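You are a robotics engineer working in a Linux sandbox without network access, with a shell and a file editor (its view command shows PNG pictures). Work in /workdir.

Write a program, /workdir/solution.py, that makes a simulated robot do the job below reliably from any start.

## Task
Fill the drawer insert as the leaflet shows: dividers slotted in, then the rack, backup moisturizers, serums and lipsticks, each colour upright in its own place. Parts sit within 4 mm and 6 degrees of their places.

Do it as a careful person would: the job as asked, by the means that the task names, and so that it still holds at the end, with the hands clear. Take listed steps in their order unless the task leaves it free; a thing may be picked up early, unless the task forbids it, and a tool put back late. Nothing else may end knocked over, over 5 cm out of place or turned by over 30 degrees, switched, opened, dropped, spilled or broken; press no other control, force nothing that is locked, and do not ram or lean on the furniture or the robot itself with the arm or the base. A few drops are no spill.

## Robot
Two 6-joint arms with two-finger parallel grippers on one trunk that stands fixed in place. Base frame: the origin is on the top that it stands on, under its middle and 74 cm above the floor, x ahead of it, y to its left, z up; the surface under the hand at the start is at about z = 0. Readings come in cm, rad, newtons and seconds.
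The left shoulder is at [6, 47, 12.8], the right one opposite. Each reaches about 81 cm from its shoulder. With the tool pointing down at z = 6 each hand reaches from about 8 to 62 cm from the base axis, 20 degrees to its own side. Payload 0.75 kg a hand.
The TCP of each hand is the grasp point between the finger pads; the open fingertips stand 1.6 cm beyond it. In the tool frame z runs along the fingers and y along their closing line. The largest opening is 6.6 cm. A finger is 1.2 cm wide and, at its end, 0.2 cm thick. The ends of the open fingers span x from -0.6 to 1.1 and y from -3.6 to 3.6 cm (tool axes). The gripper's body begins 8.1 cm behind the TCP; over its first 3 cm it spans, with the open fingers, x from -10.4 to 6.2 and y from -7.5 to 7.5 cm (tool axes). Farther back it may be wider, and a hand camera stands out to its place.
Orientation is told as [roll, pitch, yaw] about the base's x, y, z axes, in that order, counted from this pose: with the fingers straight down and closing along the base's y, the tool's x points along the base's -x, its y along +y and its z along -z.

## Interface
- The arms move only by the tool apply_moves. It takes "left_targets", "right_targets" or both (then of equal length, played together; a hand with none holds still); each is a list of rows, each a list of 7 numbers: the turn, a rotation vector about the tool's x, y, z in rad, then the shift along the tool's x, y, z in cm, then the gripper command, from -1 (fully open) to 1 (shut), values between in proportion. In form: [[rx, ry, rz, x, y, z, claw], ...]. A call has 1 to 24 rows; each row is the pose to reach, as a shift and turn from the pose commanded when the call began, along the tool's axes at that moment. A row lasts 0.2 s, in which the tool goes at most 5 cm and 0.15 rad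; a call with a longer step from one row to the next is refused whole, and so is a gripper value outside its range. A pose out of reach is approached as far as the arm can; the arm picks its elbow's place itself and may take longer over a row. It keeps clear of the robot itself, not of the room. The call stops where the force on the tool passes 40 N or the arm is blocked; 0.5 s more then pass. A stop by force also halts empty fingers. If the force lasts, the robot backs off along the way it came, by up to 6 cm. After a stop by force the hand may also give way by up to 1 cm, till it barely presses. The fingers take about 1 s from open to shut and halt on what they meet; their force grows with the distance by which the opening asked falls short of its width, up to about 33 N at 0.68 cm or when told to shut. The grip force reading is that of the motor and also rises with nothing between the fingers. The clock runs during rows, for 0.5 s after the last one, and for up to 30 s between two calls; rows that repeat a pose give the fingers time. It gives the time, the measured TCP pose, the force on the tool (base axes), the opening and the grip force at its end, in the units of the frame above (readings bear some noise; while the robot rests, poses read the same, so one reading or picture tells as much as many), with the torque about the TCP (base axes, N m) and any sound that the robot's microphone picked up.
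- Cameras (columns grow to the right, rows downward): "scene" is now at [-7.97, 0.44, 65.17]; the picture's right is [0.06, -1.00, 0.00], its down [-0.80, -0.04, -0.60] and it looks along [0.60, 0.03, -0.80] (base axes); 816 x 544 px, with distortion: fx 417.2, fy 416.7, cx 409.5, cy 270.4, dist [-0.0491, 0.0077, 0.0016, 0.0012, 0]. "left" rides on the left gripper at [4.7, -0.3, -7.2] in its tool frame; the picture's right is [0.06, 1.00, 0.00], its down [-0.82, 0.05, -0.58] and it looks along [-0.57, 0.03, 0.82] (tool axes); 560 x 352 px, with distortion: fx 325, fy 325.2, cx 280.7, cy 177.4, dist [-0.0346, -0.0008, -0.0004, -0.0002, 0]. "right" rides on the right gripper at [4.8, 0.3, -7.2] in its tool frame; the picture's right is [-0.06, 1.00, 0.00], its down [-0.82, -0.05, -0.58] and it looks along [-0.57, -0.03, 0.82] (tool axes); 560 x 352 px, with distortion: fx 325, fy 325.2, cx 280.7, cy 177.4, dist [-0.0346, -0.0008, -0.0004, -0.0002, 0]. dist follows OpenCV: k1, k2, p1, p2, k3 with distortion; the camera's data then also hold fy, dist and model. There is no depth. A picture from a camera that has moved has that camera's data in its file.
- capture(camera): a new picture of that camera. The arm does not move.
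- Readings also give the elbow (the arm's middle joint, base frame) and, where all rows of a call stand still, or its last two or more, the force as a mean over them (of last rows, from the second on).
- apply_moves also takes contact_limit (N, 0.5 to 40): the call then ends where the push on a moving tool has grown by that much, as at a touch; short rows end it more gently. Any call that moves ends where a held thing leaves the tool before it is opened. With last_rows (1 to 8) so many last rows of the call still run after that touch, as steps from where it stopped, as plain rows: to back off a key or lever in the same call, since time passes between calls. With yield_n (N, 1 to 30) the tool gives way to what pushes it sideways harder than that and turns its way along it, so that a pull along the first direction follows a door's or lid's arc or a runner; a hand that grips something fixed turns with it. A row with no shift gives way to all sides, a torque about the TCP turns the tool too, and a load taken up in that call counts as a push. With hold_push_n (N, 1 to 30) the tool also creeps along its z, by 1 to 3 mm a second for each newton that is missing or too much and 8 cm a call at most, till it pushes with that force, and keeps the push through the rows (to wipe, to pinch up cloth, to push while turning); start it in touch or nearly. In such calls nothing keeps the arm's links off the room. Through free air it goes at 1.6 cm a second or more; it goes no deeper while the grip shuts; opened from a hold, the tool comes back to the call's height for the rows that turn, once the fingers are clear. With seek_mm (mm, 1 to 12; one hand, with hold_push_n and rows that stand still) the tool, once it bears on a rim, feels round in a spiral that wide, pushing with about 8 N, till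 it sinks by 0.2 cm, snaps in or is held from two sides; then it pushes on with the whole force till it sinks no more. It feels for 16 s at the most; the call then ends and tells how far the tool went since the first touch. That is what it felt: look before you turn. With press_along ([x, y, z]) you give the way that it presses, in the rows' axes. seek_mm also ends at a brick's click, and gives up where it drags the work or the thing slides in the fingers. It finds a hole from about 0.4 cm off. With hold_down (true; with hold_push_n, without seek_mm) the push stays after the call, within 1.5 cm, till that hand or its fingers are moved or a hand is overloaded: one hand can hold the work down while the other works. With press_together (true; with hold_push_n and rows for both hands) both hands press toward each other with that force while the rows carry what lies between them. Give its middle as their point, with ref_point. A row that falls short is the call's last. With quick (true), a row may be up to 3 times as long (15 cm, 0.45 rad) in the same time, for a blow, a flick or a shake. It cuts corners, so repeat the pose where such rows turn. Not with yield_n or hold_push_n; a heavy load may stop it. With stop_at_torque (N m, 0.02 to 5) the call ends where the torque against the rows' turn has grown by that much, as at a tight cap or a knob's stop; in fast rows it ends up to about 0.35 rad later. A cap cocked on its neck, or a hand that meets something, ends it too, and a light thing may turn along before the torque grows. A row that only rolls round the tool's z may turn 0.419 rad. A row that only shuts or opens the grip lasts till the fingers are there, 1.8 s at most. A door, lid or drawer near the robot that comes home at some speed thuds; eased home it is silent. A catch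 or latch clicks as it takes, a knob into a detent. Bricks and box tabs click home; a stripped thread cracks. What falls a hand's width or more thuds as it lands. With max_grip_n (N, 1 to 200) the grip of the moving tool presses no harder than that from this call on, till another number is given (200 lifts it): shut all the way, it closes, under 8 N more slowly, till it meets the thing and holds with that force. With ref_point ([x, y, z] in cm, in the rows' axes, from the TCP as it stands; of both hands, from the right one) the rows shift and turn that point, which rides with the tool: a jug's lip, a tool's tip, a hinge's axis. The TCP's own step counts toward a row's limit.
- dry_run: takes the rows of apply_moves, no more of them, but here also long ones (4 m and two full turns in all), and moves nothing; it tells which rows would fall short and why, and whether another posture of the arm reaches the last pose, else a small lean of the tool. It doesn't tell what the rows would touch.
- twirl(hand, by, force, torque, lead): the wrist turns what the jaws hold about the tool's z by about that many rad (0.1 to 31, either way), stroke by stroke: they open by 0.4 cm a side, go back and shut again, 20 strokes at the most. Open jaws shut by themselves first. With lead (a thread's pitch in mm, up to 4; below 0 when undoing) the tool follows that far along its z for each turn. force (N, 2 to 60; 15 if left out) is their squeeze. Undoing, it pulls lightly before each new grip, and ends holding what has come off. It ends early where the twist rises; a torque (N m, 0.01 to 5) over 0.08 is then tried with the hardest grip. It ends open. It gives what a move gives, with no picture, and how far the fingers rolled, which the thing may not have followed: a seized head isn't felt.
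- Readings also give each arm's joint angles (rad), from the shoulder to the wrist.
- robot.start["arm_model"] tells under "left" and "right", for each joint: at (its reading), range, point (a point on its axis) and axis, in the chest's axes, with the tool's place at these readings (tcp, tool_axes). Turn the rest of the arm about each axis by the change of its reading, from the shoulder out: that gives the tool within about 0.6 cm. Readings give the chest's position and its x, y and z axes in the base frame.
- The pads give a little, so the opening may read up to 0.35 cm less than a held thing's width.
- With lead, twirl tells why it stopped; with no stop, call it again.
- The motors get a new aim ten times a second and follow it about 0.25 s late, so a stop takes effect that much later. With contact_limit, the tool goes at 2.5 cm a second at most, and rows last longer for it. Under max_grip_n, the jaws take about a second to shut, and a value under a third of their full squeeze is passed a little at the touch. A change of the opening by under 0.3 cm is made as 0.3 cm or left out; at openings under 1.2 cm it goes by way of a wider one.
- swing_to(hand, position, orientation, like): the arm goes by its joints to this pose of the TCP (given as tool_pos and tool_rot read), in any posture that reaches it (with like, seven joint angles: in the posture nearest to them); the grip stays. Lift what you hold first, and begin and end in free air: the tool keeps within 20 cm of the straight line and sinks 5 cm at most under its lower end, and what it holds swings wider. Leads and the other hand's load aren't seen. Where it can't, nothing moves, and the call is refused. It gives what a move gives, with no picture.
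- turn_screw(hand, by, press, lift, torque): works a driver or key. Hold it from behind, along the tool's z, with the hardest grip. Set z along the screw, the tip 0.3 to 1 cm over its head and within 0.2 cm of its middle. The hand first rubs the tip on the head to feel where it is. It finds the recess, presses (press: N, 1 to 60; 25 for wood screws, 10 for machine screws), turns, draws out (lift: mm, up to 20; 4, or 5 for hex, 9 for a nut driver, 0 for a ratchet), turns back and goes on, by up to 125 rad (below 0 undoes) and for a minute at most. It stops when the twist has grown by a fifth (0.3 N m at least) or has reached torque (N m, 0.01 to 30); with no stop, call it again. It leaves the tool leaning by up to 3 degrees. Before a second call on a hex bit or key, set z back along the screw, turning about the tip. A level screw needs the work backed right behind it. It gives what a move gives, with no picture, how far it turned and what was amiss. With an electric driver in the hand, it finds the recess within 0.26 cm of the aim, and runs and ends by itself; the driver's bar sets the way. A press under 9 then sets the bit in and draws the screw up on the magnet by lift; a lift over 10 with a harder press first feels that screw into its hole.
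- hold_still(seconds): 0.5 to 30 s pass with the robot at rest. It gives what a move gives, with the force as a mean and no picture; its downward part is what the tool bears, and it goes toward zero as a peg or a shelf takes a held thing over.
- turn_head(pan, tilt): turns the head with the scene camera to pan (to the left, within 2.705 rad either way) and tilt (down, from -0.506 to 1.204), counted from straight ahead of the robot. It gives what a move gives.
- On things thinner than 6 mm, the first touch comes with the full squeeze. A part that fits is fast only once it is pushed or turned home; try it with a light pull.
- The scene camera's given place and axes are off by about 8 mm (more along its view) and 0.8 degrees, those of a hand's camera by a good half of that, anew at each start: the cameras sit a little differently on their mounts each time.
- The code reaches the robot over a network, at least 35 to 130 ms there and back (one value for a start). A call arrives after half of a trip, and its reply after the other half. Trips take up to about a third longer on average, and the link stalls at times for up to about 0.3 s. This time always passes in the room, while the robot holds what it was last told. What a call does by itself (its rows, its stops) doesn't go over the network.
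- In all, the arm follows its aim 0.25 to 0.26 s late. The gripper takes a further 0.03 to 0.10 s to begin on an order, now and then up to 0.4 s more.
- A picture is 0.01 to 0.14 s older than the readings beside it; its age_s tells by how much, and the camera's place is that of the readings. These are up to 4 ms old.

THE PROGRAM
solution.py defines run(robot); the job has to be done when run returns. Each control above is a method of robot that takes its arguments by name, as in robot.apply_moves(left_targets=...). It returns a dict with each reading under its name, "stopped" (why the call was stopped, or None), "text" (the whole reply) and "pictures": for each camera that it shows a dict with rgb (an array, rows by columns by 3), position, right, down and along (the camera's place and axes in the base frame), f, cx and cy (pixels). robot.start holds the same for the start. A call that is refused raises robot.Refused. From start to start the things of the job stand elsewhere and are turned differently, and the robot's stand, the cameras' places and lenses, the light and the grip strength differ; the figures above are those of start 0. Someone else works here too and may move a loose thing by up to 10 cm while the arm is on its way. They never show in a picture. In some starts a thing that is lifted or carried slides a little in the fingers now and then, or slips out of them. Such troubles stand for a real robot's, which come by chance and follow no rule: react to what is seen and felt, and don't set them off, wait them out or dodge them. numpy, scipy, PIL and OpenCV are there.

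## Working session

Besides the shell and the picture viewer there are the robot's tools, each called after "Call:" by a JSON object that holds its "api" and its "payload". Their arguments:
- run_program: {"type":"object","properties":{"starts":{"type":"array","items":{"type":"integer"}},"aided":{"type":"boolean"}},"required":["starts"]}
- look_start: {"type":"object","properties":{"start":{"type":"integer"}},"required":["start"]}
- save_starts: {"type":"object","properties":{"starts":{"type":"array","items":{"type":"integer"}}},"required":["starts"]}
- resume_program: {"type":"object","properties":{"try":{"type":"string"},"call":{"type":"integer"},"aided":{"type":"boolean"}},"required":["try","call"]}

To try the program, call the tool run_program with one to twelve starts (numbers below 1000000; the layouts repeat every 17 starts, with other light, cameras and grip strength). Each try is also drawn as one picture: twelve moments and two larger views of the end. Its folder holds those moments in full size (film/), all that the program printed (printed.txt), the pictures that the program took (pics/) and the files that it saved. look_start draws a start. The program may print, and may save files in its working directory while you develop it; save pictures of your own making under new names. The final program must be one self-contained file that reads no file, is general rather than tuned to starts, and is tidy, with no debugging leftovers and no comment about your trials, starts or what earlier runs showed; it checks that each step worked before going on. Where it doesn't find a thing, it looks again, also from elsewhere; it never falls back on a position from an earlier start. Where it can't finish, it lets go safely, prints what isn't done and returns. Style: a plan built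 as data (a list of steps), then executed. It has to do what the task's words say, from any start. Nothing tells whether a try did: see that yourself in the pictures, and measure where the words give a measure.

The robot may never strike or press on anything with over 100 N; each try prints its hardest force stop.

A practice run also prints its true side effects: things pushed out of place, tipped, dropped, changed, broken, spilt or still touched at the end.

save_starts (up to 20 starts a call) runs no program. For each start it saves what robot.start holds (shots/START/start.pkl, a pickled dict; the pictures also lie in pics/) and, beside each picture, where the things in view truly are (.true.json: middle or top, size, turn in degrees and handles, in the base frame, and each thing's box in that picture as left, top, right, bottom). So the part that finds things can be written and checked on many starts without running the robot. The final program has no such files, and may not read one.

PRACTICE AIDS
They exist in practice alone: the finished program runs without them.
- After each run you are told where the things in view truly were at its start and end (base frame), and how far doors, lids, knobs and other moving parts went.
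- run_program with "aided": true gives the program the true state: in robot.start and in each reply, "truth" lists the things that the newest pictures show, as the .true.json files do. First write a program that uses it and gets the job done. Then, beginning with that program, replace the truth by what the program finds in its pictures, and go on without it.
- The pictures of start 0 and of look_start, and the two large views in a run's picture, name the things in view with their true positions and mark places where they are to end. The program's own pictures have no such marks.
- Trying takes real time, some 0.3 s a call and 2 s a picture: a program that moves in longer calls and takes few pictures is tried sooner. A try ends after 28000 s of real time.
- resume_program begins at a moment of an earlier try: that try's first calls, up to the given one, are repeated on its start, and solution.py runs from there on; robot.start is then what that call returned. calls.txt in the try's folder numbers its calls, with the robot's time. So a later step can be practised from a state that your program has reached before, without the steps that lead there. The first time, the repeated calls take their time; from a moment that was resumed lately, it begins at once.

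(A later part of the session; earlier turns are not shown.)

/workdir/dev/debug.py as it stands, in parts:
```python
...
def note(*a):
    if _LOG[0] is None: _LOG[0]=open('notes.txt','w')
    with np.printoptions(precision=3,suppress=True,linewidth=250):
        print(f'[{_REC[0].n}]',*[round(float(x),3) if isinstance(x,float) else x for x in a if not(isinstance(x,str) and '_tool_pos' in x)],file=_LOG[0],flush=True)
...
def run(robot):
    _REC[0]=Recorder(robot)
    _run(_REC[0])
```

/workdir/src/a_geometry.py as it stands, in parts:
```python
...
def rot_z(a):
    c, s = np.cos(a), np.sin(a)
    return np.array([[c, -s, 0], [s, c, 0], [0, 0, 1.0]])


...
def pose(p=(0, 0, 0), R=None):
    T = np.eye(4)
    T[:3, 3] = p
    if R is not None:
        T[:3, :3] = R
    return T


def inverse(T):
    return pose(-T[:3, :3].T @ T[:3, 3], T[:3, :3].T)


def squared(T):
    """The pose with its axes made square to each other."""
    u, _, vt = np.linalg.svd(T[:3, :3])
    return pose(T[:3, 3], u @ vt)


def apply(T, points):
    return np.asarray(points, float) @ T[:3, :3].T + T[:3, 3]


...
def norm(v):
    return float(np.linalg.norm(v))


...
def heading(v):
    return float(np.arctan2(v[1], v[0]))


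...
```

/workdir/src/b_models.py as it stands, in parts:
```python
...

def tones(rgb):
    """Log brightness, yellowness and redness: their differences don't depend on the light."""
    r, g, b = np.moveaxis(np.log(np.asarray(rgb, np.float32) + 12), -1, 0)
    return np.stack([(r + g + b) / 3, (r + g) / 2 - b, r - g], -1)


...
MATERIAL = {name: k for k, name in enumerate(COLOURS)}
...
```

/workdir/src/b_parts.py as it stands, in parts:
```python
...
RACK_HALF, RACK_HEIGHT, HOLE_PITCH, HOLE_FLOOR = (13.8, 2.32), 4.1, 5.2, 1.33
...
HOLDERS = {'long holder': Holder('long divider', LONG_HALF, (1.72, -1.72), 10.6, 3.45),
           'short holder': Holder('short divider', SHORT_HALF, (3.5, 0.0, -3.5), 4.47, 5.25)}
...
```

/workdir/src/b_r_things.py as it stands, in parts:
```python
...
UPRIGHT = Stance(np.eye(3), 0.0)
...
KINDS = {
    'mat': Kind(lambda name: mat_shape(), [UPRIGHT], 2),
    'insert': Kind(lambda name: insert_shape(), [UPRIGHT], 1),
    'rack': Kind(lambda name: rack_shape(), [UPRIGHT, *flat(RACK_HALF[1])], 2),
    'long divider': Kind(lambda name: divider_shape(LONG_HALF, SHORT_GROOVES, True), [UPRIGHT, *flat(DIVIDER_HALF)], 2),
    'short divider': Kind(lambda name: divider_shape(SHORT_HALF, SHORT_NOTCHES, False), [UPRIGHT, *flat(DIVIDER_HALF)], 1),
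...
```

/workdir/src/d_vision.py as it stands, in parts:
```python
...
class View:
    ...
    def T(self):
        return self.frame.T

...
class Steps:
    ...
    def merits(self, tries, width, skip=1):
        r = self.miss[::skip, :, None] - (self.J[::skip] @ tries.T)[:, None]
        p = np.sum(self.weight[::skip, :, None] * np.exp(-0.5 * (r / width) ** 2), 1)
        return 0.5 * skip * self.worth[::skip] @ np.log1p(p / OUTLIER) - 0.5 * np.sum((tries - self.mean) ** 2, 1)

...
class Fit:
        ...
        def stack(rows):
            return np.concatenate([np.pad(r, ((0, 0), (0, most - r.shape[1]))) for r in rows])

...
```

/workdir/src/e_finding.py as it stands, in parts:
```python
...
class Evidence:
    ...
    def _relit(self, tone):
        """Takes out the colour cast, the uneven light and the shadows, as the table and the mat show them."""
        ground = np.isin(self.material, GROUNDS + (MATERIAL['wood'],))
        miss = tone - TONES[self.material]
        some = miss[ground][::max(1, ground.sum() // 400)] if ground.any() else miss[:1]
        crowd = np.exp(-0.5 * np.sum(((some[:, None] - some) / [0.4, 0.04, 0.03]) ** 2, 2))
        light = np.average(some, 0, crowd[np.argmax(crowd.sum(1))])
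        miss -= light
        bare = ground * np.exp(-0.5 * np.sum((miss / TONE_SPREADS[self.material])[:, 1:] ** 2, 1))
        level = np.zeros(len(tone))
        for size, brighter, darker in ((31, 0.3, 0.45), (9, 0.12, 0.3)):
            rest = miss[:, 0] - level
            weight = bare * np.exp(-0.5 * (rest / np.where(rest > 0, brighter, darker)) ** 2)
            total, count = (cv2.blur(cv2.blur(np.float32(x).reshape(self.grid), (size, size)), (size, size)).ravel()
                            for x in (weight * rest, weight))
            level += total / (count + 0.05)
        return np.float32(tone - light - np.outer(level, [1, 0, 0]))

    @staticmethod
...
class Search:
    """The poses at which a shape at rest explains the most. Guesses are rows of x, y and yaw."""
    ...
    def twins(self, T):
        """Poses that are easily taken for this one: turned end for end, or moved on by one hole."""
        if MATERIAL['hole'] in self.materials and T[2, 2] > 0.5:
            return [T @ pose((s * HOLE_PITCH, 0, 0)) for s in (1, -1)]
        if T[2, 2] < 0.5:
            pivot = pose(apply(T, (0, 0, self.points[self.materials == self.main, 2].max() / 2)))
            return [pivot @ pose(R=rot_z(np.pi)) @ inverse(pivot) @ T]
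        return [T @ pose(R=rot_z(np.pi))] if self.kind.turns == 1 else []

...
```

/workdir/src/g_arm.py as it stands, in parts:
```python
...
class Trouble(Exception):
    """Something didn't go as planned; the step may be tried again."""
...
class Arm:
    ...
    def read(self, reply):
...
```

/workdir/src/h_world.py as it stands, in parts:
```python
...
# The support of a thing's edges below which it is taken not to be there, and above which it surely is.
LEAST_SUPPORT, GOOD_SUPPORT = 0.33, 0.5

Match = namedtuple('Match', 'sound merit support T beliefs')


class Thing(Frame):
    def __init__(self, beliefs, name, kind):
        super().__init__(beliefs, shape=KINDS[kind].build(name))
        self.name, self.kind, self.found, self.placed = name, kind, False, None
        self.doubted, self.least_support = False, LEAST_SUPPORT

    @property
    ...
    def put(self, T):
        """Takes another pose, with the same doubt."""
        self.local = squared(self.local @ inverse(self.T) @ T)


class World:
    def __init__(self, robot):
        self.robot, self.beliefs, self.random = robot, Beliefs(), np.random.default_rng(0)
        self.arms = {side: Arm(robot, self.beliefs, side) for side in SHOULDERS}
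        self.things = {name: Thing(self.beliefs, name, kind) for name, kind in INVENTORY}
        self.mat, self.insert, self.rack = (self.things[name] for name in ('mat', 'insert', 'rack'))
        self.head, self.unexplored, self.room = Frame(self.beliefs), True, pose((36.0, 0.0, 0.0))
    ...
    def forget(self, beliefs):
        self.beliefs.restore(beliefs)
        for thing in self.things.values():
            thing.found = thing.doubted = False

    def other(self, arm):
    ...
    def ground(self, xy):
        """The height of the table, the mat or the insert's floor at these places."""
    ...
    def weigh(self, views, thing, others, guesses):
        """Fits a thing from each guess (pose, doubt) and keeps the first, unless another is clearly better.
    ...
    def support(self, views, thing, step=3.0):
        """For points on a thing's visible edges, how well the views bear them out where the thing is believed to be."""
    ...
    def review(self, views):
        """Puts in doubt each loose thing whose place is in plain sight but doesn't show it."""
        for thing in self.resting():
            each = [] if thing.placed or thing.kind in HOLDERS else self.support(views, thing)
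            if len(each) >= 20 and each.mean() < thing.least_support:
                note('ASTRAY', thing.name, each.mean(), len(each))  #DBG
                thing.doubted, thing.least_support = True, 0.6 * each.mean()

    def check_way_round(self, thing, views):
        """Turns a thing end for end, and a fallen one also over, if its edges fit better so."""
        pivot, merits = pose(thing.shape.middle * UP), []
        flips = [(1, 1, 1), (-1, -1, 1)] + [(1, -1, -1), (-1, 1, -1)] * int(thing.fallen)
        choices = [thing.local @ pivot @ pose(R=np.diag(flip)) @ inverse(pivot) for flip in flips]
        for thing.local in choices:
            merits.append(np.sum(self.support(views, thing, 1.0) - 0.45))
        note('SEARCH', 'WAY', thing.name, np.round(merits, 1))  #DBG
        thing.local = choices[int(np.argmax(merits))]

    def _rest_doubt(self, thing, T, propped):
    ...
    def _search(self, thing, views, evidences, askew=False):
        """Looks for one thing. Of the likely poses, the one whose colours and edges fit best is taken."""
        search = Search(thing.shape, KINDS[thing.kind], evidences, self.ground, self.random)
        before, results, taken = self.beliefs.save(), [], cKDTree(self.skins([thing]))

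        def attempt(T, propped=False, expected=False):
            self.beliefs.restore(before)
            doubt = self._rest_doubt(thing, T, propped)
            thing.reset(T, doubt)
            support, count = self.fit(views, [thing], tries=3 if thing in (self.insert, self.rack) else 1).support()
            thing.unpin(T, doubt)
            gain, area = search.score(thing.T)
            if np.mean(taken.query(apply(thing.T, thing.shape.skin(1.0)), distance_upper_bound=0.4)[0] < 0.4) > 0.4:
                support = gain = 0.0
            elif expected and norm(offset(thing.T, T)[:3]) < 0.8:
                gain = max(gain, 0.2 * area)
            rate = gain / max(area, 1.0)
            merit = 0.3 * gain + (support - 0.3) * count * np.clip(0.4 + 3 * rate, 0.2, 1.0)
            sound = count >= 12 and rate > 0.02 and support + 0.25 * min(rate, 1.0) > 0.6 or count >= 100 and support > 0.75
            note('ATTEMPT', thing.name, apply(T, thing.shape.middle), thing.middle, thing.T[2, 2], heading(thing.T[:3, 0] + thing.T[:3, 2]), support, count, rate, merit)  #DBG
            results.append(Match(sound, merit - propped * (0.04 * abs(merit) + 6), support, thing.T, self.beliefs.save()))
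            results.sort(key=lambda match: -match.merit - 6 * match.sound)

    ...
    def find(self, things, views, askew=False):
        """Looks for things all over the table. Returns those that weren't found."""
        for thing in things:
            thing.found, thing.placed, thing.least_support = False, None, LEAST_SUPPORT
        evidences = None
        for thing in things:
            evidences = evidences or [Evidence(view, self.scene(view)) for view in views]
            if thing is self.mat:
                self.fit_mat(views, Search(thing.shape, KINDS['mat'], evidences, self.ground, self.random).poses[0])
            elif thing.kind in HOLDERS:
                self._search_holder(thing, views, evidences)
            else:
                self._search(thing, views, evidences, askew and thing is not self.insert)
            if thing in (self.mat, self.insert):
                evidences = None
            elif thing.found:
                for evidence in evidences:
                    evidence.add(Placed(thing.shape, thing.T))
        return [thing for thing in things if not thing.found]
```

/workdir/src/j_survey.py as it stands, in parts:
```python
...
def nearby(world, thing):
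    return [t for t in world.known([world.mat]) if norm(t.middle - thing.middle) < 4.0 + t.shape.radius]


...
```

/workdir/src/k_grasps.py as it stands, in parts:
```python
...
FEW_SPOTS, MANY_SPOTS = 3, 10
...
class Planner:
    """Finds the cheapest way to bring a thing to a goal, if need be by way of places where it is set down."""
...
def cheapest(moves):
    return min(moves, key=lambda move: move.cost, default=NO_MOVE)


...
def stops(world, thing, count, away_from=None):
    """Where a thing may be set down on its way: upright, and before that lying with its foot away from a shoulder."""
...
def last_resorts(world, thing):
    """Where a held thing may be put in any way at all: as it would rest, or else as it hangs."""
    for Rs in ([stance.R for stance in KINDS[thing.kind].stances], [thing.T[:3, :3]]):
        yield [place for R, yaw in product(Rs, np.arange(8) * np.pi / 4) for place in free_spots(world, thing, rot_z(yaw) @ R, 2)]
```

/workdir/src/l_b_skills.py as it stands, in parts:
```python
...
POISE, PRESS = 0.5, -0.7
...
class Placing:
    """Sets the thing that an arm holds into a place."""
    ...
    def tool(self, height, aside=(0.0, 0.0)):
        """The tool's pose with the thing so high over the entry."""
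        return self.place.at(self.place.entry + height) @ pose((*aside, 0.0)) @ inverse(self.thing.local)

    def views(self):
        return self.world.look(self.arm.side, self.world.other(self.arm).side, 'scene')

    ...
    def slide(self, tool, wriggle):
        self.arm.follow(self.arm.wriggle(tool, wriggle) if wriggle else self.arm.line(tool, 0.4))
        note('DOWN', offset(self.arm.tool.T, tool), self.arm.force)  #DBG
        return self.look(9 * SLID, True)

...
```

```bash
cd /workdir && cat src/l_b_skills.py
```

```text
# ----------------------------------------------------------------------------
# Picking up and setting down
# ----------------------------------------------------------------------------

HOVER, BRINK = 5.0, 2.4
SWINGS = ((0.0, -0.25, 0.25), (-0.5, 0.5, -0.75, 0.75, -1.0, 1.0))


def stray(points, T, goal):
    """How far points of a thing are from where they are at the goal: across at most, and each in height."""
    miss = apply(T, points) - apply(goal, points)
    return np.linalg.norm(miss[:, :2], axis=1).max(), miss[:, 2]


def settle(arm, tool, points, bound, learns=(0.8, 0.5, 0.4, 0.3, 0.3)):
    """Brings the tool to a pose, again and again until these points of it are within a bound. Tells if it had to move."""
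    for count, learn in enumerate(learns):
        across, heights = stray(points, arm.tool.T, tool)
        note('SETTLE', across, np.abs(heights).max(), (1000 * arm.sag).round())  #DBG
        if across < bound * (1 + 0.1 * count) and np.abs(heights).max() < 0.15 + bound:
            break
        arm.approach(tool, learn)
    return count > 0


def check_before_grasp(world, arm, thing, doubt):
    """Raises Trouble unless the thing, and all else, is about where it is believed to be."""
    views = world.look(arm.side, 'scene')
    guesses = [(thing.T, doubt), (thing.T, spread((0.5, 0.5, 0.1), min(0.1, 0.5 / thing.shape.radius)))]
    thing.doubted = world.weigh(views, thing, nearby(world, thing), guesses) < 1.2 * LEAST_SUPPORT
    report(world, 'hover', thing)  #DBG
    world.review(views[1:])
    if thing.doubted or world.in_doubt():
        raise Trouble('not in sight where it was: ' + ', '.join(t.name for t in world.known() if t.doubted))


def grips(arm):
    """Whether the fingers are as far apart as the thing is wide."""
    return max(0.15, arm.grip.width - 0.45) < arm.gap < arm.grip.width + 0.15


def close_in(world, arm, thing, grasp):
    """Takes the open hand to a thing that is right before it, and shuts it."""
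    tips = TIP[None, :3, 3]
    arm.set_gap(arm.grip.opening)
    settle(arm, withdrawn(thing.T @ grasp, BRINK), tips, 0.15)
    check_before_grasp(world, arm, thing, 0.1 * STIRRED)
    settle(arm, withdrawn(thing.T @ grasp, BRINK), tips, 0.2)
    arm.follow(arm.line(thing.T @ grasp, 0.6))
    note('REACHED', offset(arm.tool.T, thing.T @ grasp))  #DBG
    arm.set_gap(0.0)
    note('GRIPPED', thing.name, arm.gap, offset(arm.tool.T, thing.T @ grasp))  #DBG
    if not grips(arm):
        thing.doubted = True
        arm.set_gap(arm.grip.opening)
        arm.lift(LIFT)
        raise Trouble(f'the fingers missed the {thing.name}')


def pick(world, move, thing):
    arm, tool = move.arm, move.start @ move.grasp
    arm.grip, q = move.grip, arm.solve(tool)
    thing.put(move.start)
    rise = max(HOVER, TALLEST - apply(tool, TIP[:3, 3])[2])
    try:
        travel(world, arm, raised(arm, q, rise), [raised(arm, q, HOVER), q + RUN_UP, q])
        check_before_grasp(world, arm, thing, STIRRED)
        if Planner(world, thing).crowding(thing.T @ move.grasp) == np.inf:
            raise Trouble(f'there is no room to grasp the {thing.name} so')
        close_in(world, arm, thing, move.grasp)
    except OutOfReach:
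        world.barred.append((arm, tool))
        raise
    take_hold(world, arm, thing, move.grasp)
    arm.lift(LIFT)
    watch_load(world, arm, world.look(arm.side, 'scene'), SLID)
    report(world, 'lifted', thing)  #DBG


def take_hold(world, arm, thing, grasp):
    """The fingers have drawn the thing into their middle and turned it square to them."""
    thing.attach(arm.tool)
    arm.load = thing
    spot, closing = apply(inverse(thing.local), TIP[:3, 3]), grasp[:3, 1]
    spot -= closing * (closing @ (spot - thing.shape.middle))
    thing.loosen(spread((0.04, 0.3, 0.04), (0.05, 0.01, 0.05)))
    square = offset(pose(R=grasp[:3, :3].T), thing.local)
    J = np.zeros((3, len(world.beliefs.cov)))
    J[:, thing.slot] = lever(thing.local[:3, :3] @ spot)[[1, 3, 5]]
    world.beliefs.observe(J, np.array([-apply(thing.local, spot)[1], square[3], square[5]]), np.diag([0.04, 0.012, 0.008]) ** 2)


def slips(thing, swings):
    """Guesses of how a held thing may have slid down, and swung about the line between the fingers."""
    tool = thing.parent.T
    pivot = apply(tool, TIP[:3, 3])
    return [(pose(pivot - fall * UP, rot_exp(swing * tool[:3, 1])) @ shifted(thing.T, -pivot), 0.5 * SLIPPED)
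            for fall, swing in product((0.4, 1.2), swings)]


def watch_load(world, arm, views, doubt):
    """Sees how a thing sits in the fingers by now. Raises Trouble if it is gone."""
    thing, others = arm.load, nearby(world, arm.load)
    if not grips(arm):
        raise Trouble(f'the {thing.name} is no longer in the fingers')
    world.weigh(views, thing, others, [(thing.T, doubt), (thing.T, SLIPPED)])
    for swings in SWINGS:
        supports = [world.support([view], thing) for view in views if view.camera in world.arms]
        if any(len(each) >= 20 and each.mean() < 1.2 * LEAST_SUPPORT for each in supports):
            note('SLIPS', swings)  #DBG
            world.weigh(views, thing, others, [(thing.T, doubt)] + slips(thing, swings))


# Heights over the entry: where a thing is lined up, and how far it is pressed to find the mouth.
POISE, PRESS = 0.5, -0.7
# The aims of one try after another, along the thing and across it, counted towards the arm's shoulder.
SEARCH = np.array([(0.0, 0.0), (0.0, 0.04), (0.0, 0.12), (0.0, -0.1), (0.12, 0.04), (-0.12, 0.04)])
# How well a thing is lined up, how widely it is wriggled on its way in, and how far it keeps off its groove's end at first.
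Fitting = namedtuple('Fitting', 'bound wriggle shy', defaults=(0.0, 0.0))
FITTINGS = {'long divider': Fitting(0.08, 0.1), 'short divider': Fitting(0.07, 0.15, 0.2), 'rack': Fitting(0.08, 0.1),
            'lipstick': Fitting(0.1, 0.08), 'jar': Fitting(0.12), 'serum': Fitting(0.12)}
# For one push to the seat after another: the aim along the thing, the share of the wriggle, and the height that will do.
PUSHES = ((0.06, 0.6, 0.35), (-0.08, 1.0, 0.55), (0.16, 1.0, 0.8))


class Placing:
    """Sets the thing that an arm holds into a place."""

    def __init__(self, world, arm, place):
        self.world, self.arm, self.place, self.thing = world, arm, place, arm.load
        self.grip, self.fitting = arm.grip, FITTINGS[self.thing.kind] if place.entry else Fitting(0.4)

    def tool(self, height, aside=(0.0, 0.0)):
        """The tool's pose with the thing so high over the entry."""
        return self.place.at(self.place.entry + height) @ pose((*aside, 0.0)) @ inverse(self.thing.local)

    def views(self):
        return self.world.look(self.arm.side, self.world.other(self.arm).side, 'scene')

    def look(self, doubt, touched=False):
        """Returns how high the thing's corners are above their seat."""
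        world, thing, base = self.world, self.thing, self.place.base
        if touched and self.place.entry:
            base.loosen(STIRRED)
        views = self.views()
        watch_load(world, self.arm, views, doubt)
        report(world, 'down' if touched else 'above', thing, base, self.place.seat)  #DBG
        if self.place.entry and world.support(views, base).mean() < 0.8 * LEAST_SUPPORT:
            base.doubted = True
            raise Trouble(f'the {base.name} is not where it was')
        return stray(corners(thing), thing.T, self.place.at(0.0))[1]

    def check_room(self):
        """Raises Trouble if the thing sits so in the fingers that the hand can't set it in."""
        tools = [self.tool(POISE), self.tool(self.grip.drop - self.place.entry)]
        if not (all(reachable(self.world, self.arm, self.arm.solve(T), 0.02) for T in tools)
                and Obstacles(self.world).clearance(apply(tools[1], hand_skin(self.arm.gap))) > 0.08):
            raise Trouble(f'the {self.thing.name} has shifted too far in the fingers')

    def slide(self, tool, wriggle):
        self.arm.follow(self.arm.wriggle(tool, wriggle) if wriggle else self.arm.line(tool, 0.4))
        note('DOWN', offset(self.arm.tool.T, tool), self.arm.force)  #DBG
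        return self.look(9 * SLID, True)

    def line_up(self, aside):
        self.check_room()
        points = apply(self.thing.local, corners(self.thing))
        if settle(self.arm, self.tool(POISE, aside), points, self.fitting.bound) and self.place.entry:
            self.look(0.3 * SLID)
            settle(self.arm, self.tool(POISE, aside), points, self.fitting.bound, (0.3,) * 5)

    def enter(self, aside):
        """One try at getting it in. Tells whether it is down on its seat, or in a holder's shallow slot."""
        entry, drop, (_, wriggle, shy) = self.place.entry, self.grip.drop, self.fitting
        self.line_up(aside - (shy, 0.0))
        if entry:
            heights = self.slide(self.tool(PRESS, aside - (shy, 0.0)), wriggle)
            if self.place.base.kind in HOLDERS:
                return heights.mean() < entry - 0.2
            if heights.max() > entry - 0.35:
                return False
        for along, share, enough in PUSHES:
            if shy and entry:
                self.arm.follow(self.arm.line(self.tool(PRESS - 0.2, (along, 0.0)), 0.2))
            if self.slide(self.tool(drop - entry - 0.05), share * wriggle).max() < drop + enough:
                return True
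        return False

    def carry(self):
        arm, above = self.arm, self.arm.solve(self.tool(1.6))
        corridor = [raised(arm, above, 3.0), above, arm.solve(self.tool(-self.place.entry))]
        travel(self.world, arm, above, corridor)
        if self.place.entry:
            Lookout(self.world, arm, self.tool(0.0), self.place.base).take_post(corridor, 0.5 * self.fitting.bound)
        self.look(SLID)

    def let_go(self):
        world, arm, thing = self.world, self.arm, self.thing
        arm.set_gap(self.grip.opening)
        arm.load = None
        thing.attach(self.place.base)
        arm.lift(LIFT + 1.0)
        arm.set_gap(FULL_GAP)
        seated = pose(np.r_[thing.T[:2, 3], self.place.at(0.0)[2, 3]], self.place.at(0.0)[:3, :3])
        guesses = [(seated, spread((0.15, 0.15, 0.08), 0.01)), (thing.T, spread(0.3, min(0.08, 0.3 / thing.shape.radius)))]
        thing.doubted = world.weigh(self.views(), thing, nearby(world, thing), guesses) < LEAST_SUPPORT
        report(world, 'left', thing, self.place.base, self.place.seat)  #DBG
        if thing.doubted:
            raise Trouble(f'the {thing.name} did not stay as it was put')

    def run(self):
        try:
            self.carry()
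        except OutOfReach:
            self.world.barred.append((self.arm, self.tool(-self.place.entry)))
            raise
        towards = np.sign(apply(inverse(self.place.at(0.0)), SHOULDERS[self.arm.side])[:2])
        for aside in SEARCH * towards:
            if self.enter(aside):
                return self.let_go()
            note('AGAIN')  #DBG
            self.check_room()
            self.arm.follow(self.arm.line(self.tool(1.2), 0.8))
            self.look(4 * SLID, True)
        raise Trouble(f'the {self.thing.name} does not go in')


def pass_over(world, giver):
    """Passes a thing that is held by its top and bottom to the other hand, which takes it from above its top."""
    thing, taker = giver.load, world.other(giver)
    cost, T, grasp = Meetings(world, thing).best(giver, inverse(thing.local))
    note('MEETING', cost, T is not None and (T[:3], grasp[:3]))  #DBG
    if cost == np.inf:
        raise Trouble(f'the {thing.name} can not be passed to the other hand')
    travel(world, giver, giver.solve(T @ inverse(thing.local)))
    travel(world, taker, taker.solve(withdrawn(thing.T @ grasp, STANDOFF)))
    taker.follow(taker.line(withdrawn(thing.T @ grasp, HOVER), 1.5))
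    watch_load(world, giver, world.look(*world.arms, 'scene'), 4 * SLID)
    taker.grip = GRIPS[thing.kind]
    close_in(world, taker, thing, grasp)
    giver.set_gap(giver.grip.opening)
    giver.load = None
    take_hold(world, taker, thing, grasp)
    giver.lift(STANDOFF)
    giver.set_gap(FULL_GAP)
    watch_load(world, taker, world.look(*world.arms, 'scene'), 4 * SLID)
    report(world, 'passed', thing)  #DBG


def transfer(world, thing, move):
    pick(world, move, thing)
    if move.place:
        Placing(world, move.arm, move.place).run()
    else:
        pass_over(world, move.arm)


SHOVE, SHOVE_START = 2.6, 2.0


def shove_insert(world, thing):
    """Draws the insert away from a thing, with the fingers against the inside of the opposite wall."""
    insert, planner = world.insert, Planner(world, thing)
    beside = apply(inverse(insert.T), thing.middle)[:2]
    axis = int(np.argmax(np.abs(beside) - OUTER))
    way, along = -np.sign(beside[axis]) * np.eye(3)[axis], np.eye(3)[1 - axis]
    push = unit(insert.T[:3, :3] @ way * [1, 1, 0])
    choices = []
    for arm, aside, lean in product(world.arms.values(), (0.0, 3.0, -3.0), LEANS):
        spot = apply(insert.T, way * (INNER[axis] - SHOVE_START) + aside * along + (FLOOR + 1.2) * UP)
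        tool = outward(arm, spot, lean) @ pose(-TIP[:3, 3])
        end = shifted(tool, (SHOVE_START + SHOVE - 0.7) * push)
        choices.append((abs(aside) + planner.strain(arm, tool) + planner.strain(arm, end) + planner.crowding(tool), arm, tool, end))
    cost, arm, tool, end = min(choices, key=lambda choice: choice[0])
    if cost == np.inf:
        raise Trouble('neither hand can move the insert')
    travel(world, arm, raised(arm, arm.solve(tool), HOVER), [arm.solve(tool), arm.solve(end)])
    arm.set_gap(0.0)
    arm.follow(arm.line(tool, 0.6))
    insert.doubted = True
    arm.follow(arm.line(end, 0.3))
    arm.follow(arm.line(shifted(end, -push), 0.5))
    insert.put(pose(np.r_[(insert.T[:3, 3] + SHOVE * push)[:2], MAT_HEIGHT], rot_z(heading(insert.T[:3, 0]))))
    insert.loosen(spread((0.4, 0.4, 0.05), (0.003, 0.003, 0.03)))
```

```bash
cd /workdir && cat src/m_plan.py; cat dev/ag.sh; (export OMP_NUM_THREADS=1; nohup dev/ag.sh new 022_start0 022_start1 022_start2 022_start3 022_start4 022_start5 022_start8 022_start10 > /tmp/ag_new.log 2>&1 &)
```

```text
# ----------------------------------------------------------------------------
# Getting out of trouble
# ----------------------------------------------------------------------------


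def back_off(world, arm):
    """Takes a hand straight up from the work, and notes if it has lost what it held."""
    if arm.load is not None and not grips(arm):
        arm.load.attach(None)
        arm.load.doubted, arm.load = True, None
    if moving_points(arm, arm.q)[:, 2].min() < TALLEST - 3.0:
        arm.follow([raised(arm, arm.q, LIFT * share) for share in eased(6)])
    if arm.load is None and arm.claw > -1.0:
        arm.set_gap(FULL_GAP)


def set_down(world, arm):
    """Puts what a hand holds into the place for a stop that suits its grasp best."""
    planner = Planner(world, arm.load)
    for group in chain(stops(world, arm.load, FEW_SPOTS), last_resorts(world, arm.load)):
        move = cheapest(planner.move(None, place) for place in group)
        if move.arm:
            return Placing(world, arm, move.place).run()
    raise Trouble(f'there is no place to set the {arm.load.name} down')


def lower_and_open(world, arm):
    """Takes what a hand holds down to whatever is below it, and lets go."""
    obstacles, path = Obstacles(world), [arm.q]
    while len(path) < 100:
        points = moving_points(arm, path[-1])
        if obstacles.clearance(points) < 0.6 or np.min(points[:, 2] - world.ground(points[:, :2])) < 0.6:
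            break
        path.append(raised(arm, path[-1], -0.5))
    arm.follow(path)
    arm.set_gap(arm.grip.opening)
    back_off(world, arm)


def recover(world):
    """Gets both hands clear and empty, and looks again for all that is in doubt."""
    for arm in world.arms.values():
        back_off(world, arm)
    if world.in_doubt():
        world.review(look_over(world))
        search(world, world.in_doubt())
    for arm in world.arms.values():
        if arm.load is not None:
            set_down(world, arm)


def make_room(world, thing, place):
    """Takes away the neighbour that is most in the way of grasping a thing."""
    others = [t for t in world.resting([thing]) if norm(t.middle - thing.middle) < 16.0 and not t.placed and not KINDS[t.kind].turns]
    move = Planner(world, thing, others).first_move(place)
    if move.arm:
        hand = cKDTree(apply(move.start @ move.grasp, hand_skin(move.grip.opening)))
        for other in sorted(others, key=lambda t: hand.query(apply(t.T, t.shape.skin(0.6)))[0].min()):
            planner = Planner(world, other)
            for group in stops(world, other, FEW_SPOTS, thing.middle):
                away = cheapest(planner.move(other.T, stop) for stop in group)
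                if away.arm:
                    return transfer(world, other, away)
    outside = np.any(np.abs(apply(inverse(world.insert.T), thing.middle)[:2]) > OUTER)
    if outside and Planner(world, thing, [world.insert]).first_move(place).arm:
        return shove_insert(world, thing)
    raise Trouble(f'neither hand can get at the {thing.name}')


# ----------------------------------------------------------------------------
# The job
# ----------------------------------------------------------------------------

# A step puts one of the parts whose names begin with part into a place. Later steps can't do without a needed one.
Step = namedtuple('Step', 'part place needed')
MOVES_PER_STEP, PASSES = 12, 2
ALLOWED_SHIFT, ALLOWED_TURN = 0.4, np.radians(6)


def make_plan(world):
    plan = [Step('long divider', in_insert(world, x, 0.0, ACROSS), True) for x in LONG_ROWS]
    plan += [Step('short divider', in_insert(world, SHORT_ROW, y), True) for y in SHORT_GROOVES]
    plan += [Step('rack', in_insert(world, RACK_ROW, 0.0, ACROSS), True)]
    for colours, kind, row in ((JARS, 'jar', JAR_ROW), (SERUMS, 'serum', SERUM_ROW)):
        plan += [Step(f'{colour} {kind}', in_insert(world, row, y), False) for colour, y in zip(colours, CELLS)][::-1]
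    return plan + [Step(f'{colour} lipstick', in_rack(world, 2 - k), False) for k, colour in enumerate(LIPSTICKS)]


def sits(thing, place, share=0.8):
    """Whether a thing is in a place, within this share of what the job allows."""
    seat = place.at(0.0)
    turn = min(norm(offset(T, seat)[3:]) for T in like_poses(thing, thing.T)) if KINDS[thing.kind].turns else angle_between(thing.T[:3, 2], seat[:3, 2])
    return norm(thing.middle - apply(seat, thing.shape.middle)) < share * ALLOWED_SHIFT and turn < share * ALLOWED_TURN


def parts_for(world, step):
    return [thing for thing in world.things.values() if thing.name.startswith(step.part) and not thing.placed]


def is_done(world, step):
    """A part that is seen to sit in the step's place counts as placed, and from then on rides with its base."""
    for thing in parts_for(world, step):
        if thing in world.resting() and not thing.doubted and sits(thing, step.place):
            thing.placed = step.place
            thing.attach(step.place.base)
            thing.put(min(like_poses(thing, thing.T), key=lambda T: norm(offset(T, step.place.at(0.0)))))
    return any(thing.placed is step.place for thing in world.things.values())


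def advance(world, step):
    """Makes the next move for a step."""
    parts = parts_for(world, step)
    if not any(thing.found for thing in parts):
        search(world, parts)
    moves = [(Planner(world, thing).first_move(step.place), thing) for thing in parts if thing.found]
    if not moves:
        raise Trouble(f'no {step.part} is to be seen')
    move, thing = min(moves, key=lambda pair: pair[0].cost)
    if move.arm:
        transfer(world, thing, move)
    else:
        make_room(world, thing, step.place)


def do_step(world, step):
    """Tells whether the step got done."""
    for _ in range(MOVES_PER_STEP):
        if is_done(world, step):
            break
        checkpoint(world, step.part)  #DBG
        try:
            recover(world)
            if not is_done(world, step):
                advance(world, step)
        except Trouble as trouble:
            print(f'{step.part}: {trouble}')
            note('TROUBLE', trouble)  #DBG
    return is_done(world, step)


def inspect(world):
    """Looks at the rack and the goods once more, and takes those that no longer sit in their places off the list."""
    views = [view for arm in free_arms(world) for view in look_from(world, arm, world.insert.middle, INSPECTION_VIEW)]
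    placed = [thing for thing in world.things.values() if thing.placed]
    world.insert.loosen(4 * STIRRED)
    world.fit(views, [world.insert, *placed])
    for thing in placed:
        if not thing.kind.endswith('divider') and len(world.support(views, thing)) >= 20:
            guesses = [(thing.T, 0.1 * STIRRED), (thing.T, spread((0.3, 0.3, 0.1), min(0.05, 0.3 / thing.shape.radius)))]
            support = world.weigh(views, thing, [world.insert], guesses)
            report(world, 'inspect %.2f' % support, thing, thing.placed.base, thing.placed.seat)  #DBG
            if support < 0.7 * LEAST_SUPPORT or not sits(thing, thing.placed, 1.0):
                thing.placed, thing.doubted = None, True


def leave(world):
    """Gets both hands empty and clear of the work, as far as that can be done."""
    for arm, action in product(world.arms.values(), (back_off, set_down, back_off, lower_and_open, rest)):
        if arm.load is not None or action in (back_off, rest):
            try:
                action(world, arm)
            except Trouble as trouble:
                print(trouble)


def carry_out(world, plan):
    for _ in range(PASSES):
        world.barred = []
        if not all(do_step(world, step) or not step.needed for step in plan):
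            return
        inspect(world)
        if all(is_done(world, step) for step in plan):
            return


def run(robot):
    world = World(robot)
    plan = make_plan(world)
    try:
        survey(world)
        carry_out(world, plan)
    except Trouble as trouble:
        print(trouble)
    checkpoint(world, 'end')  #DBG
    leave(world)
    left = [step.part for step in plan if not is_done(world, step)]
    print('Not done: ' + ', '.join(left) if left else 'The insert is filled.')
#!/bin/bash
# ag.sh TAG RUN..: again.py on two cores
export OMP_NUM_THREADS=1;t=$1;shift;a=();b=();k=0
for r in "$@"; do if ((k++%2)); then a+=($r); else b+=($r); fi; done
python3 /workdir/dev/again.py /tmp/ag_${t}_a.pkl "${a[@]}" & python3 /workdir/dev/again.py /tmp/ag_${t}_b.pkl "${b[@]}"; wait
```

```bash
cd /workdir && cp -r src bak/src_016 && python3 - <<'EOF'
import re
def sub(path, old, new, count=1):
    s = open(path).read()
    assert s.count(old) >= 1, (path, old)
    open(path, 'w').write(s.replace(old, new, count))

# 3 highlights
sub('src/b_models.py', '''def tones(rgb):
    """Log brightness, yellowness and redness: their differences don't depend on the light."""
    r, g, b = np.moveaxis(np.log(np.asarray(rgb, np.float32) + 12), -1, 0)
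    return np.stack([(r + g + b) / 3, (r + g) / 2 - b, r - g], -1)
''', '''TO_TONES = np.float32([[1 / 3, 1 / 2, 1], [1 / 3, 1 / 2, -1], [1 / 3, -1, 0]])


def tones(rgb):
    """Log brightness, yellowness and redness: their differences don't depend on the light."""
    return np.log(np.asarray(rgb, np.float32) + 12) @ TO_TONES
''')
sub('src/e_finding.py', '''        return np.float32(tone - light - np.outer(level, [1, 0, 0]))
''', '''        channels, brightest = ((x - light) @ np.linalg.inv(TO_TONES) for x in (tone, tones([253] * 3)))
        return np.float32(np.minimum(channels, brightest.min()) @ TO_TONES - np.outer(level, [1, 0, 0]))
''')
sub('src/e_finding.py', '''        """Takes out the colour cast, the uneven light and the shadows, as the table and the mat show them."""
''', '''        """Takes out the colour cast, the uneven light and the shadows, as the table and the mat show them.

        What is overexposed stays white."""
''')

# 4 judge
sub('src/h_world.py', '''        self.doubted, self.least_support = False, LEAST_SUPPORT
''', '''        self.doubted, self.last_doubt, self.sureness = False, (self.middle, 1.0), 0.0
''')
sub('src/h_world.py', '''        self.local = squared(self.local @ inverse(self.T) @ T)
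''', '''        self.local = squared(self.local @ inverse(self.T) @ T)

    def judge(self, support, least):
        """Puts it in doubt if its edges get less support than this. Where it was doubted before, much less will do."""
        where, then = self.last_doubt
        if support < least and (support < 0.6 * then or norm(self.middle - where) > 1.0):
            note('ASTRAY', self.name, support)  #DBG
            self.doubted, self.last_doubt = True, (self.middle, support)
''')
sub('src/h_world.py', '''            if len(each) >= 20 and each.mean() < thing.least_support:
                note('ASTRAY', thing.name, each.mean(), len(each))  #DBG
                thing.doubted, thing.least_support = True, 0.6 * each.mean()
''', '''            if len(each) >= 20:
                thing.judge(each.mean(), LEAST_SUPPORT)
''')
sub('src/h_world.py', "thing.found, thing.placed, thing.least_support = False, None, LEAST_SUPPORT", "thing.found, thing.placed, thing.sureness = False, None, 0.0")
sub('src/l_b_skills.py', "    thing.doubted = world.weigh(views, thing, nearby(world, thing), guesses) < 1.2 * LEAST_SUPPORT\n", "    thing.judge(world.weigh(views, thing, nearby(world, thing), guesses), 1.2 * LEAST_SUPPORT)\n")

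# 5 way round
sub('src/h_world.py', '''        """Turns a thing end for end, and a fallen one also over, if its edges fit better so."""
''', '''        """Turns a thing end for end, and a fallen one also over, if these and earlier views fit better so. Tells if it did."""
''')
sub('src/h_world.py', '''        note('SEARCH', 'WAY', thing.name, np.round(merits, 1))  #DBG
        thing.local = choices[int(np.argmax(merits))]
''', '''        note('SEARCH', 'WAY', thing.name, np.round(merits, 1), thing.sureness)  #DBG
        merits[0] += thing.sureness
        second, best = np.argsort(merits)[-2:]
        thing.local, thing.sureness = choices[best], min(merits[best] - merits[second], SUREST)
        return best > 0
''')
sub('src/h_world.py', '''LEAST_SUPPORT, GOOD_SUPPORT = 0.33, 0.5
''', '''LEAST_SUPPORT, GOOD_SUPPORT = 0.33, 0.5
# The most that earlier views may count for which way round a thing is, in edge points.
SUREST = 25.0
''')
sub('src/h_world.py', "            thing.found = thing.doubted = False\n", "            thing.found, thing.doubted, thing.sureness = False, False, 0.0\n")
sub('src/l_b_skills.py', '''        if self.place.entry and world.support(views, base).mean()''', '''        if KINDS[thing.kind].turns == 1 and base is world.insert and world.check_way_round(thing, views[1:]):
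            raise Trouble(f'the {thing.name} is the wrong way round')
        if self.place.entry and world.support(views, base).mean()''')

# 6 set_down
sub('src/m_plan.py', '''    """Puts what a hand holds into the place for a stop that suits its grasp best."""
    planner = Planner(world, arm.load)
    for group in chain(stops(world, arm.load, FEW_SPOTS), last_resorts(world, arm.load)):
        move = cheapest(planner.move(None, place) for place in group)
        if move.arm:
            return Placing(world, arm, move.place).run()
    raise Trouble(f'there is no place to set the {arm.load.name} down')
''', '''    """Puts what a hand holds into the stop that suits its grasp best. It is let go higher if it sits deep in the fingers."""
    thing = arm.load
    for group in chain(stops(world, thing, FEW_SPOTS), last_resorts(world, thing)):
        for drop in DROPS:
            arm.grip = arm.grip._replace(drop=drop)
            planner = Planner(world, thing)
            move = cheapest(planner.move(None, place) for place in group if not 0 < place.entry < drop)
            if move.arm:
                return Placing(world, arm, move.place).run()
    raise Trouble(f'there is no place to set the {thing.name} down')
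''')
sub('src/m_plan.py', '''# ----------------------------------------------------------------------------


def back_off''', '''# ----------------------------------------------------------------------------

DROPS = (0.05, 0.6, 1.2)


def back_off''')
sub('src/l_b_skills.py', '''            heights = self.slide(self.tool(PRESS, aside - (shy, 0.0)), wriggle)
            if self.place.base.kind in HOLDERS:
                return heights.mean() < entry - 0.2
''', '''            heights = self.slide(self.tool(max(PRESS, drop - entry), aside - (shy, 0.0)), wriggle)
            if self.place.base.kind in HOLDERS:
                return heights.mean() < max(entry - 0.2, drop + 0.25)
''')

# 7 stances
sub('src/h_world.py', '''        """Looks for one thing. Of the likely poses, the one whose colours and edges fit best is taken."""
        search = Search(thing.shape, KINDS[thing.kind], evidences, self.ground, self.random)
''', '''        """Looks for one thing. Of the likely poses, the one whose colours and edges fit best is taken.

        With askew it may lean on other things, and a divider or the rack may have fallen over."""
        kind = KINDS[thing.kind]
        kind = kind._replace(stances=[UPRIGHT]) if kind.turns and not askew else kind
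        search = Search(thing.shape, kind, evidences, self.ground, self.random)
''')
sub('src/h_world.py', "merit - propped * (0.04 * abs(merit) + 6)", "merit - (propped + thing.fallen) * (0.04 * abs(merit) + 6)")
sub('src/e_finding.py', '''        """Poses that are easily taken for this one: turned end for end, or moved on by one hole."""
        if MATERIAL['hole'] in self.materials and T[2, 2] > 0.5:
            return [T @ pose((s * HOLE_PITCH, 0, 0)) for s in (1, -1)]
''', '''        """Poses that are easily taken for this one: turned end for end, or for the rack upright and moved on by one hole."""
        if MATERIAL['hole'] in self.materials:
            if T[2, 2] > 0.5:
                return [T @ pose((s * HOLE_PITCH, 0, 0)) for s in (1, -1)]
            middle = apply(T, self.shape.middle)[None, :2]
            upright = pose(np.r_[middle[0], self.ground(middle)], rot_z(heading(T[:3, 0])))
            return [upright, *self.twins(upright)]
''')
EOF
grep -n "least_support" -r src dev/*.py | head; cat dev/t39.py; cat dev/again.py; cat dev/debug.py
```

```text
"""survey's finds against the layout's truth"""
exec(open('/workdir/dev/t18.py').read())
import glob,re
for d in sorted(x for a in sys.argv[1:] for x in glob.glob(f'/workdir/runs/{a}')):
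    n=int(d.split('start')[1])%17;F={};out=[]
    for l in open(d+'/notes.txt'):
        m=re.search(r'^\[(\d+)\] SEARCH (.*?) (True|False) \[(.*?)\]',l)
        if m:
            if m[2] in F and int(m[1])>F[m[2]][0]+3: out.append(f'again {m[2]}@{m[1]} {m[3]} {np.round([float(x) for x in m[4].split()],1)}')
            if m[3]=='True': F[m[2]]=(int(m[1]),np.array([float(x) for x in m[4].split()]))
    for t in truth(n):
        dd=min(norm(p-t['centre']) for _,p in F.values())
        if dd>1.2: out.append(f"{t['name']} {t['centre']} {dd:.1f}")
    print(d[14:],out)
"""again.py OUT RUN..: replays each transfer of aided tries with the present vision code; rows (run, n, label, thing, old b-t, new b-t, tilt error) go to OUT"""
exec(open('/workdir/dev/rerun.py').read())
import re,io,contextlib
QUIET[0]=not os.environ.get('V')
class Loose(Player):
    def step(s):
        s.n+=1
        if s.n>=len(s.t.calls) or s.n>s.until: raise End('end')
        nm,k,r=s.t.calls[s.n]
        if nm=='apply_moves' and 'refused' not in r:
            for side in SHOULDERS:
                if side+'_targets' in k: s.W.arms[side].read(r)
        return nm,k
    def capture(s,camera):
        while True:
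            nm,k=s.step()
            if nm=='capture':
                if k['camera']!=camera: raise End('other camera')
                r=s.t.reply(s.n)
                if r.get('truth') and camera=='scene': s.truth=r['truth']['things'] if isinstance(r['truth'],dict) else r['truth']
                return r
def set_gap(arm,gap):
    s=arm.robot;arm.claw=float(np.clip(1-2*gap/FULL_GAP,-1,1))
    while True:
        nm,k=s.step()
        if nm=='capture': raise End('capture before grip')
        rows=k.get(arm.side+'_targets')
        if nm=='apply_moves' and rows and len(rows)==2 and np.abs(np.array(rows)[:,:6]).max()<1e-6 and abs(rows[0][6]-arm.claw)<1e-6: return
Arm.set_gap=set_gap;Arm.follow=lambda *a:None;Arm.can_follow=lambda *a:True
travel=lambda *a,**k:None;Lookout=lambda *a:type('L',(),dict(take_post=lambda *a:None))();Placing.check_room=lambda s:None;World.review=lambda *a:None
def settle(*a):
    n=_REC[0].n;return OLD[min((k for k in OLD if k>n),default=max(OLD))][0]=='above'
def report(world,label,thing,base=None,seat=None):
    n=_REC[0].n
    if n not in OLD or OLD[n][0]!=label: raise End(f'label {label} at {n}')
    t,i=true_of(thing),true_of(world.insert)
    if t and i and OLD[n][1] is not None:
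        d=thing.middle-world.insert.middle-np.array(t['centre'])+i['centre'];tilt=np.degrees(angle_between(thing.T[:3,2],UP))-t['tilt']
        ROWS.append((RUN,n,label,thing.kind,OLD[n][1],d,tilt))
        if not QUIET[0]: print('   ',n,label,thing.name,OLD[n][1],d.round(2),round(tilt,1))
ROWS=[]
_first=Planner.first_move
def first_move(s,place):
    f=f'/workdir/dev/cache/move_{RUN}_{CK}_{s.thing.name}.pkl';W=s.world
    if not os.path.exists(f):
        m=_first(s,place);pickle.dump((m.cost,m.arm and m.arm.side,m.grip and tuple(m.grip),m.grasp,m.start,m.place and (m.place.base.name,m.place.seat,m.place.entry)),open(f,'wb'))
    c,a,g,G,T,p=pickle.load(open(f,'rb'))
    return Move(c,W.arms.get(a),g and Grip(*g),G,T,p and Place(W.things[p[0]],*p[1:]))
Planner.first_move=first_move
for RUN in sys.argv[2:]:
    RUN,*only=RUN.split(':');OLD={};cks=[]
    for l in open(f'/workdir/runs/{RUN}/notes.txt'):
        if m:=re.match(r'\[(\d+)\] REPORT (\w+)',l):
            b=re.search(r'belief-truth \[([^]]*)\]',l);OLD[int(m[1])]=(m[2],b and np.array(b[1].split(),float))
        if m:=re.match(r'\[(\d+)\] CHECKPOINT (.*) cpu',l): cks.append((int(m[1]),m[2]))
    t=Try(RUN)
    for (CK,part),(end,_) in zip(cks,cks[1:]):
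        if part=="survey" or end==CK or CK>600 or only and str(CK) not in only: continue
        _REC[0]=p=Loose.__new__(Loose);p.__dict__.update(t=t,n=CK,start=t.reply(0),f=None,truth=[],until=min(end,CK+110));p.W=W=World(p)
        revive(W,pickle.load(open(f'/workdir/runs/{RUN}/ck_{CK}.pkl','rb')))
        if W.in_doubt() or any(a.load for a in W.arms.values()): continue
        step=next((s for s in make_plan(W) if not is_done(W,s) and s.part==part),None)
        try: step and advance(W,step)
        except (End,Trouble) as e:
            if not QUIET[0] or isinstance(e,Trouble): print(RUN,CK,p.n,e)
pickle.dump(ROWS,open(sys.argv[1],'wb'))
import pickle as _pickle, time as _time
_LOG=[None];_REC=[None];_RESUME=[]
def note(*a):
    if _LOG[0] is None: _LOG[0]=open('notes.txt','w')
    with np.printoptions(precision=3,suppress=True,linewidth=250):
        print(f'[{_REC[0].n}]',*[round(float(x),3) if isinstance(x,float) else x for x in a if not(isinstance(x,str) and '_tool_pos' in x)],file=_LOG[0],flush=True)
_TRUE_NAMES={'insert':'drawer insert','jar':'backup moisturizer','serum':'face serum','rack':'lipstick rack'}
def true_of(thing):
    c=[t for t in _REC[0].truth if t['name']==_TRUE_NAMES.get(thing.kind,thing.kind)]
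    t=min(c,key=lambda t:norm(t['centre']-thing.middle),default=None)
    return t if t and norm(t['centre']-thing.middle)<2.5 else None
def report(world,label,thing,base=None,seat=None):
    out=[]
    if base is not None:
        d=offset(inverse(base.T)@thing.T,seat);out+=['off seat',d[:3].round(2),np.degrees(d[3:]).round(1),'sd',np.sqrt(np.diag(world.beliefs.doubt(thing,base)))[:3].round(2)]
    t,i=true_of(thing),true_of(world.insert)
    if t and i:
        out+=['belief-truth',(thing.middle-world.insert.middle-np.array(t['centre'])+i['centre']).round(2),'true',t['centre'],t['yaw'],t['tilt'],'insert',i['centre'],i['yaw']]
    note('REPORT',label,thing.name,*out)
def snapshot(world):
    F=world.beliefs.frames;ix=lambda f:None if f is None else F.index(f)
    return dict(cov=world.beliefs.cov.copy(),frames=[(ix(f.parent),f.local) for f in F],shots=[ix(f) for f in world.shots],
        things={n:{k:v for k,v in vars(t).items() if k not in('beliefs','parent','shape','local','slot','placed')} for n,t in world.things.items()},
        arms={s:(a.q,a.sag,a.aim,a.claw,a.gap,ix(a.load),a.grip and tuple(a.grip)) for s,a in world.arms.items()},room=world.room,unexplored=world.unexplored,random=_pickle.dumps(world.random))
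def revive(world,s):
    F=world.beliefs.frames;fr=lambda i:None if i is None else F[i]
    world.beliefs.cov=s['cov'].copy()
    for f,(p,l) in zip(F,s['frames']): f.parent,f.local=fr(p),l
    world.shots=[F[i] for i in s['shots']]
    for n,v in s['things'].items(): vars(world.things[n]).update(v,placed=None)
    for k,a in world.arms.items(): a.joints.q,a.sag,a.aim,a.claw,a.gap,l,g=s["arms"][k];a.load=fr(l);a.grip=Grip(*g) if g else a.load and GRIPS[a.load.kind]
    world.room,world.unexplored,world.random=s['room'],s['unexplored'],_pickle.loads(s['random'])
def checkpoint(world,label):
    note('CHECKPOINT',label,'cpu',_time.process_time())
    if _REC[0].f: _pickle.dump(snapshot(world),open(f'ck_{_REC[0].n}.pkl','wb'))
class Recorder:
    def __init__(s,robot):
        s.r=robot;s.Refused=robot.Refused;s.start=robot.start;s.f=open('replies.pkl','wb');s.n=0;s.truth=[]
        if not _RESUME: s.keep('start',{},robot.start)
        else:
            for c in _RESUME[1]: _pickle.dump(c,s.f)
            s.n=len(_RESUME[1])-1;s.start=dict(_RESUME[1][0][2])
            s.start['pictures']={c:dict(p,rgb=np.zeros((544,816,3) if c=='scene' else (352,560,3),np.uint8)) for c,p in s.start['pictures'].items()}
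    def keep(s,name,kw,reply):
        r=dict(reply);r['pictures']={c:{k:v for k,v in p.items() if k!='rgb'} for c,p in (reply.get('pictures') or {}).items()}
        if r.get('truth') and 'scene' in r['pictures']: s.truth=r['truth']['things'] if isinstance(r['truth'],dict) else r['truth']
        _pickle.dump((name,kw,r),s.f);s.f.flush()
    def __getattr__(s,name):
        def call(**kw):
            s.n+=1
            try: reply=getattr(s.r,name)(**kw)
            except s.Refused as e:
                s.keep(name,kw,dict(refused=str(e)));raise
            s.keep(name,kw,reply);return reply
        return call
_run=run
def run(robot):
    _REC[0]=Recorder(robot)
    _run(_REC[0])
```

```bash
cd /workdir && sleep 420; cat /tmp/ag_new.log; pgrep -f again.py; cat dev/rerun.py; cat dev/x_survey.py; cat dev/x_all.py; cat dev/x_drop.py
```

```text
022_start1 65 88 the long divider 2 is no longer in the fingers
022_start3 340 365 the short divider 3 is no longer in the fingers
022_start5 512 534 the fingers missed the rack
022_start10 148 174 the short divider 2 is no longer in the fingers
022_start0 346 370 the short divider 2 is no longer in the fingers
022_start4 255 280 the short divider 3 is no longer in the fingers
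022_start8 316 339 the short divider 3 is no longer in the fingers
"""rerun(run, n) -> world as at checkpoint n, with a robot that replays the try from there"""
exec(open('/workdir/dev/lib.py').read())
run=None;exec(open('/workdir/dev/debug.py').read())
QUIET=[False]
def note(*a):
    if not QUIET[0] and a[0] not in('move','PIC'):
        print(f'[{_REC[0].n}]',*[round(float(x),3) if isinstance(x,float) else x for x in a if not(isinstance(x,str) and '_tool_pos' in x)])
class End(BaseException): pass
class Player:
    class Refused(Exception): pass
    def __init__(s,run,n,until=10**6): s.t=Try(run);s.n=n;s.start=s.t.reply(0);s.f=None;s.truth=[];s.until=until
    def __getattr__(s,name):
        def call(**kw):
            s.n+=1
            if s.n>=len(s.t.calls) or s.n>s.until: raise End('end')
            nm,k,_=s.t.calls[s.n]
            if nm!=name or k.get('camera')!=kw.get('camera') or set(k)!=set(kw): raise End(f'call {s.n} was {nm} {list(k)}, now {name} {list(kw)}')
            r=s.t.reply(s.n)
            if r.get('truth') and 'scene' in r['pictures']: s.truth=r['truth']['things'] if isinstance(r['truth'],dict) else r['truth']
            return r
        return call
def rerun(run,n=0,until=10**6):
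    _REC[0]=p=Player(run,n,until);W=World(p)
    if n: revive(W,pickle.load(open(f'/workdir/runs/{run}/ck_{n}.pkl','rb')))
    return W
def run(robot):
    world=World(robot);t=_time.process_time()
    print('missing',[t.name for t in survey(world)],round(_time.process_time()-t))
_survey=survey
def survey(world):
    if _RESUME: revive(world,_RESUME[0])
    else: _survey(world);print('missing',[t.name for t in world.things.values() if not t.found])
_carry_out=carry_out
def carry_out(world,plan):
    for step in plan: is_done(world,step)
    _carry_out(world,plan)
# practice harness: lets go of things at random to exercise the recovery
_DR=dict(rng=None,left=None)
def _drop_now(arm):
    note('HARNESS DROP',arm.load.name,arm.load.middle)
    arm.set_gap(min(FULL_GAP,arm.grip.width+1.5));arm.set_gap(0.0)
_follow=Arm.follow
def _want(arm):
    if _DR['rng'] is None:
        _DR['rng']=np.random.default_rng(int(abs(arm.robot.start['pictures']['scene']['position'][0])*1e4)+DROP_SEED)
        _DR['left']=set(_DR['rng'].choice(DROP_RANGE,DROP_COUNT,replace=False).tolist());_DR['n']=-1
        note('HARNESS',_DR['left'])
    _DR['n']+=1
    return _DR['n'] in _DR['left']
_pick=pick
def pick(world,move,thing):
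    _pick(world,move,thing)
    _DR['armed']=move.arm if _want(move.arm) else None
def follow(arm,path):
    if _DR.get('armed') is arm and arm.load is not None and len(path)>8:
        _DR['armed']=None
        k=1+int(len(path)*_DR['rng'].choice([0.0,0.2,0.35,0.5,0.65,0.8]))
        _follow(arm,path[:k]);_drop_now(arm);path=path[k:]
    _follow(arm,path)
Arm.follow=follow
_make_plan=make_plan
def make_plan(world): return _make_plan(world)[:DROP_STEPS]
```

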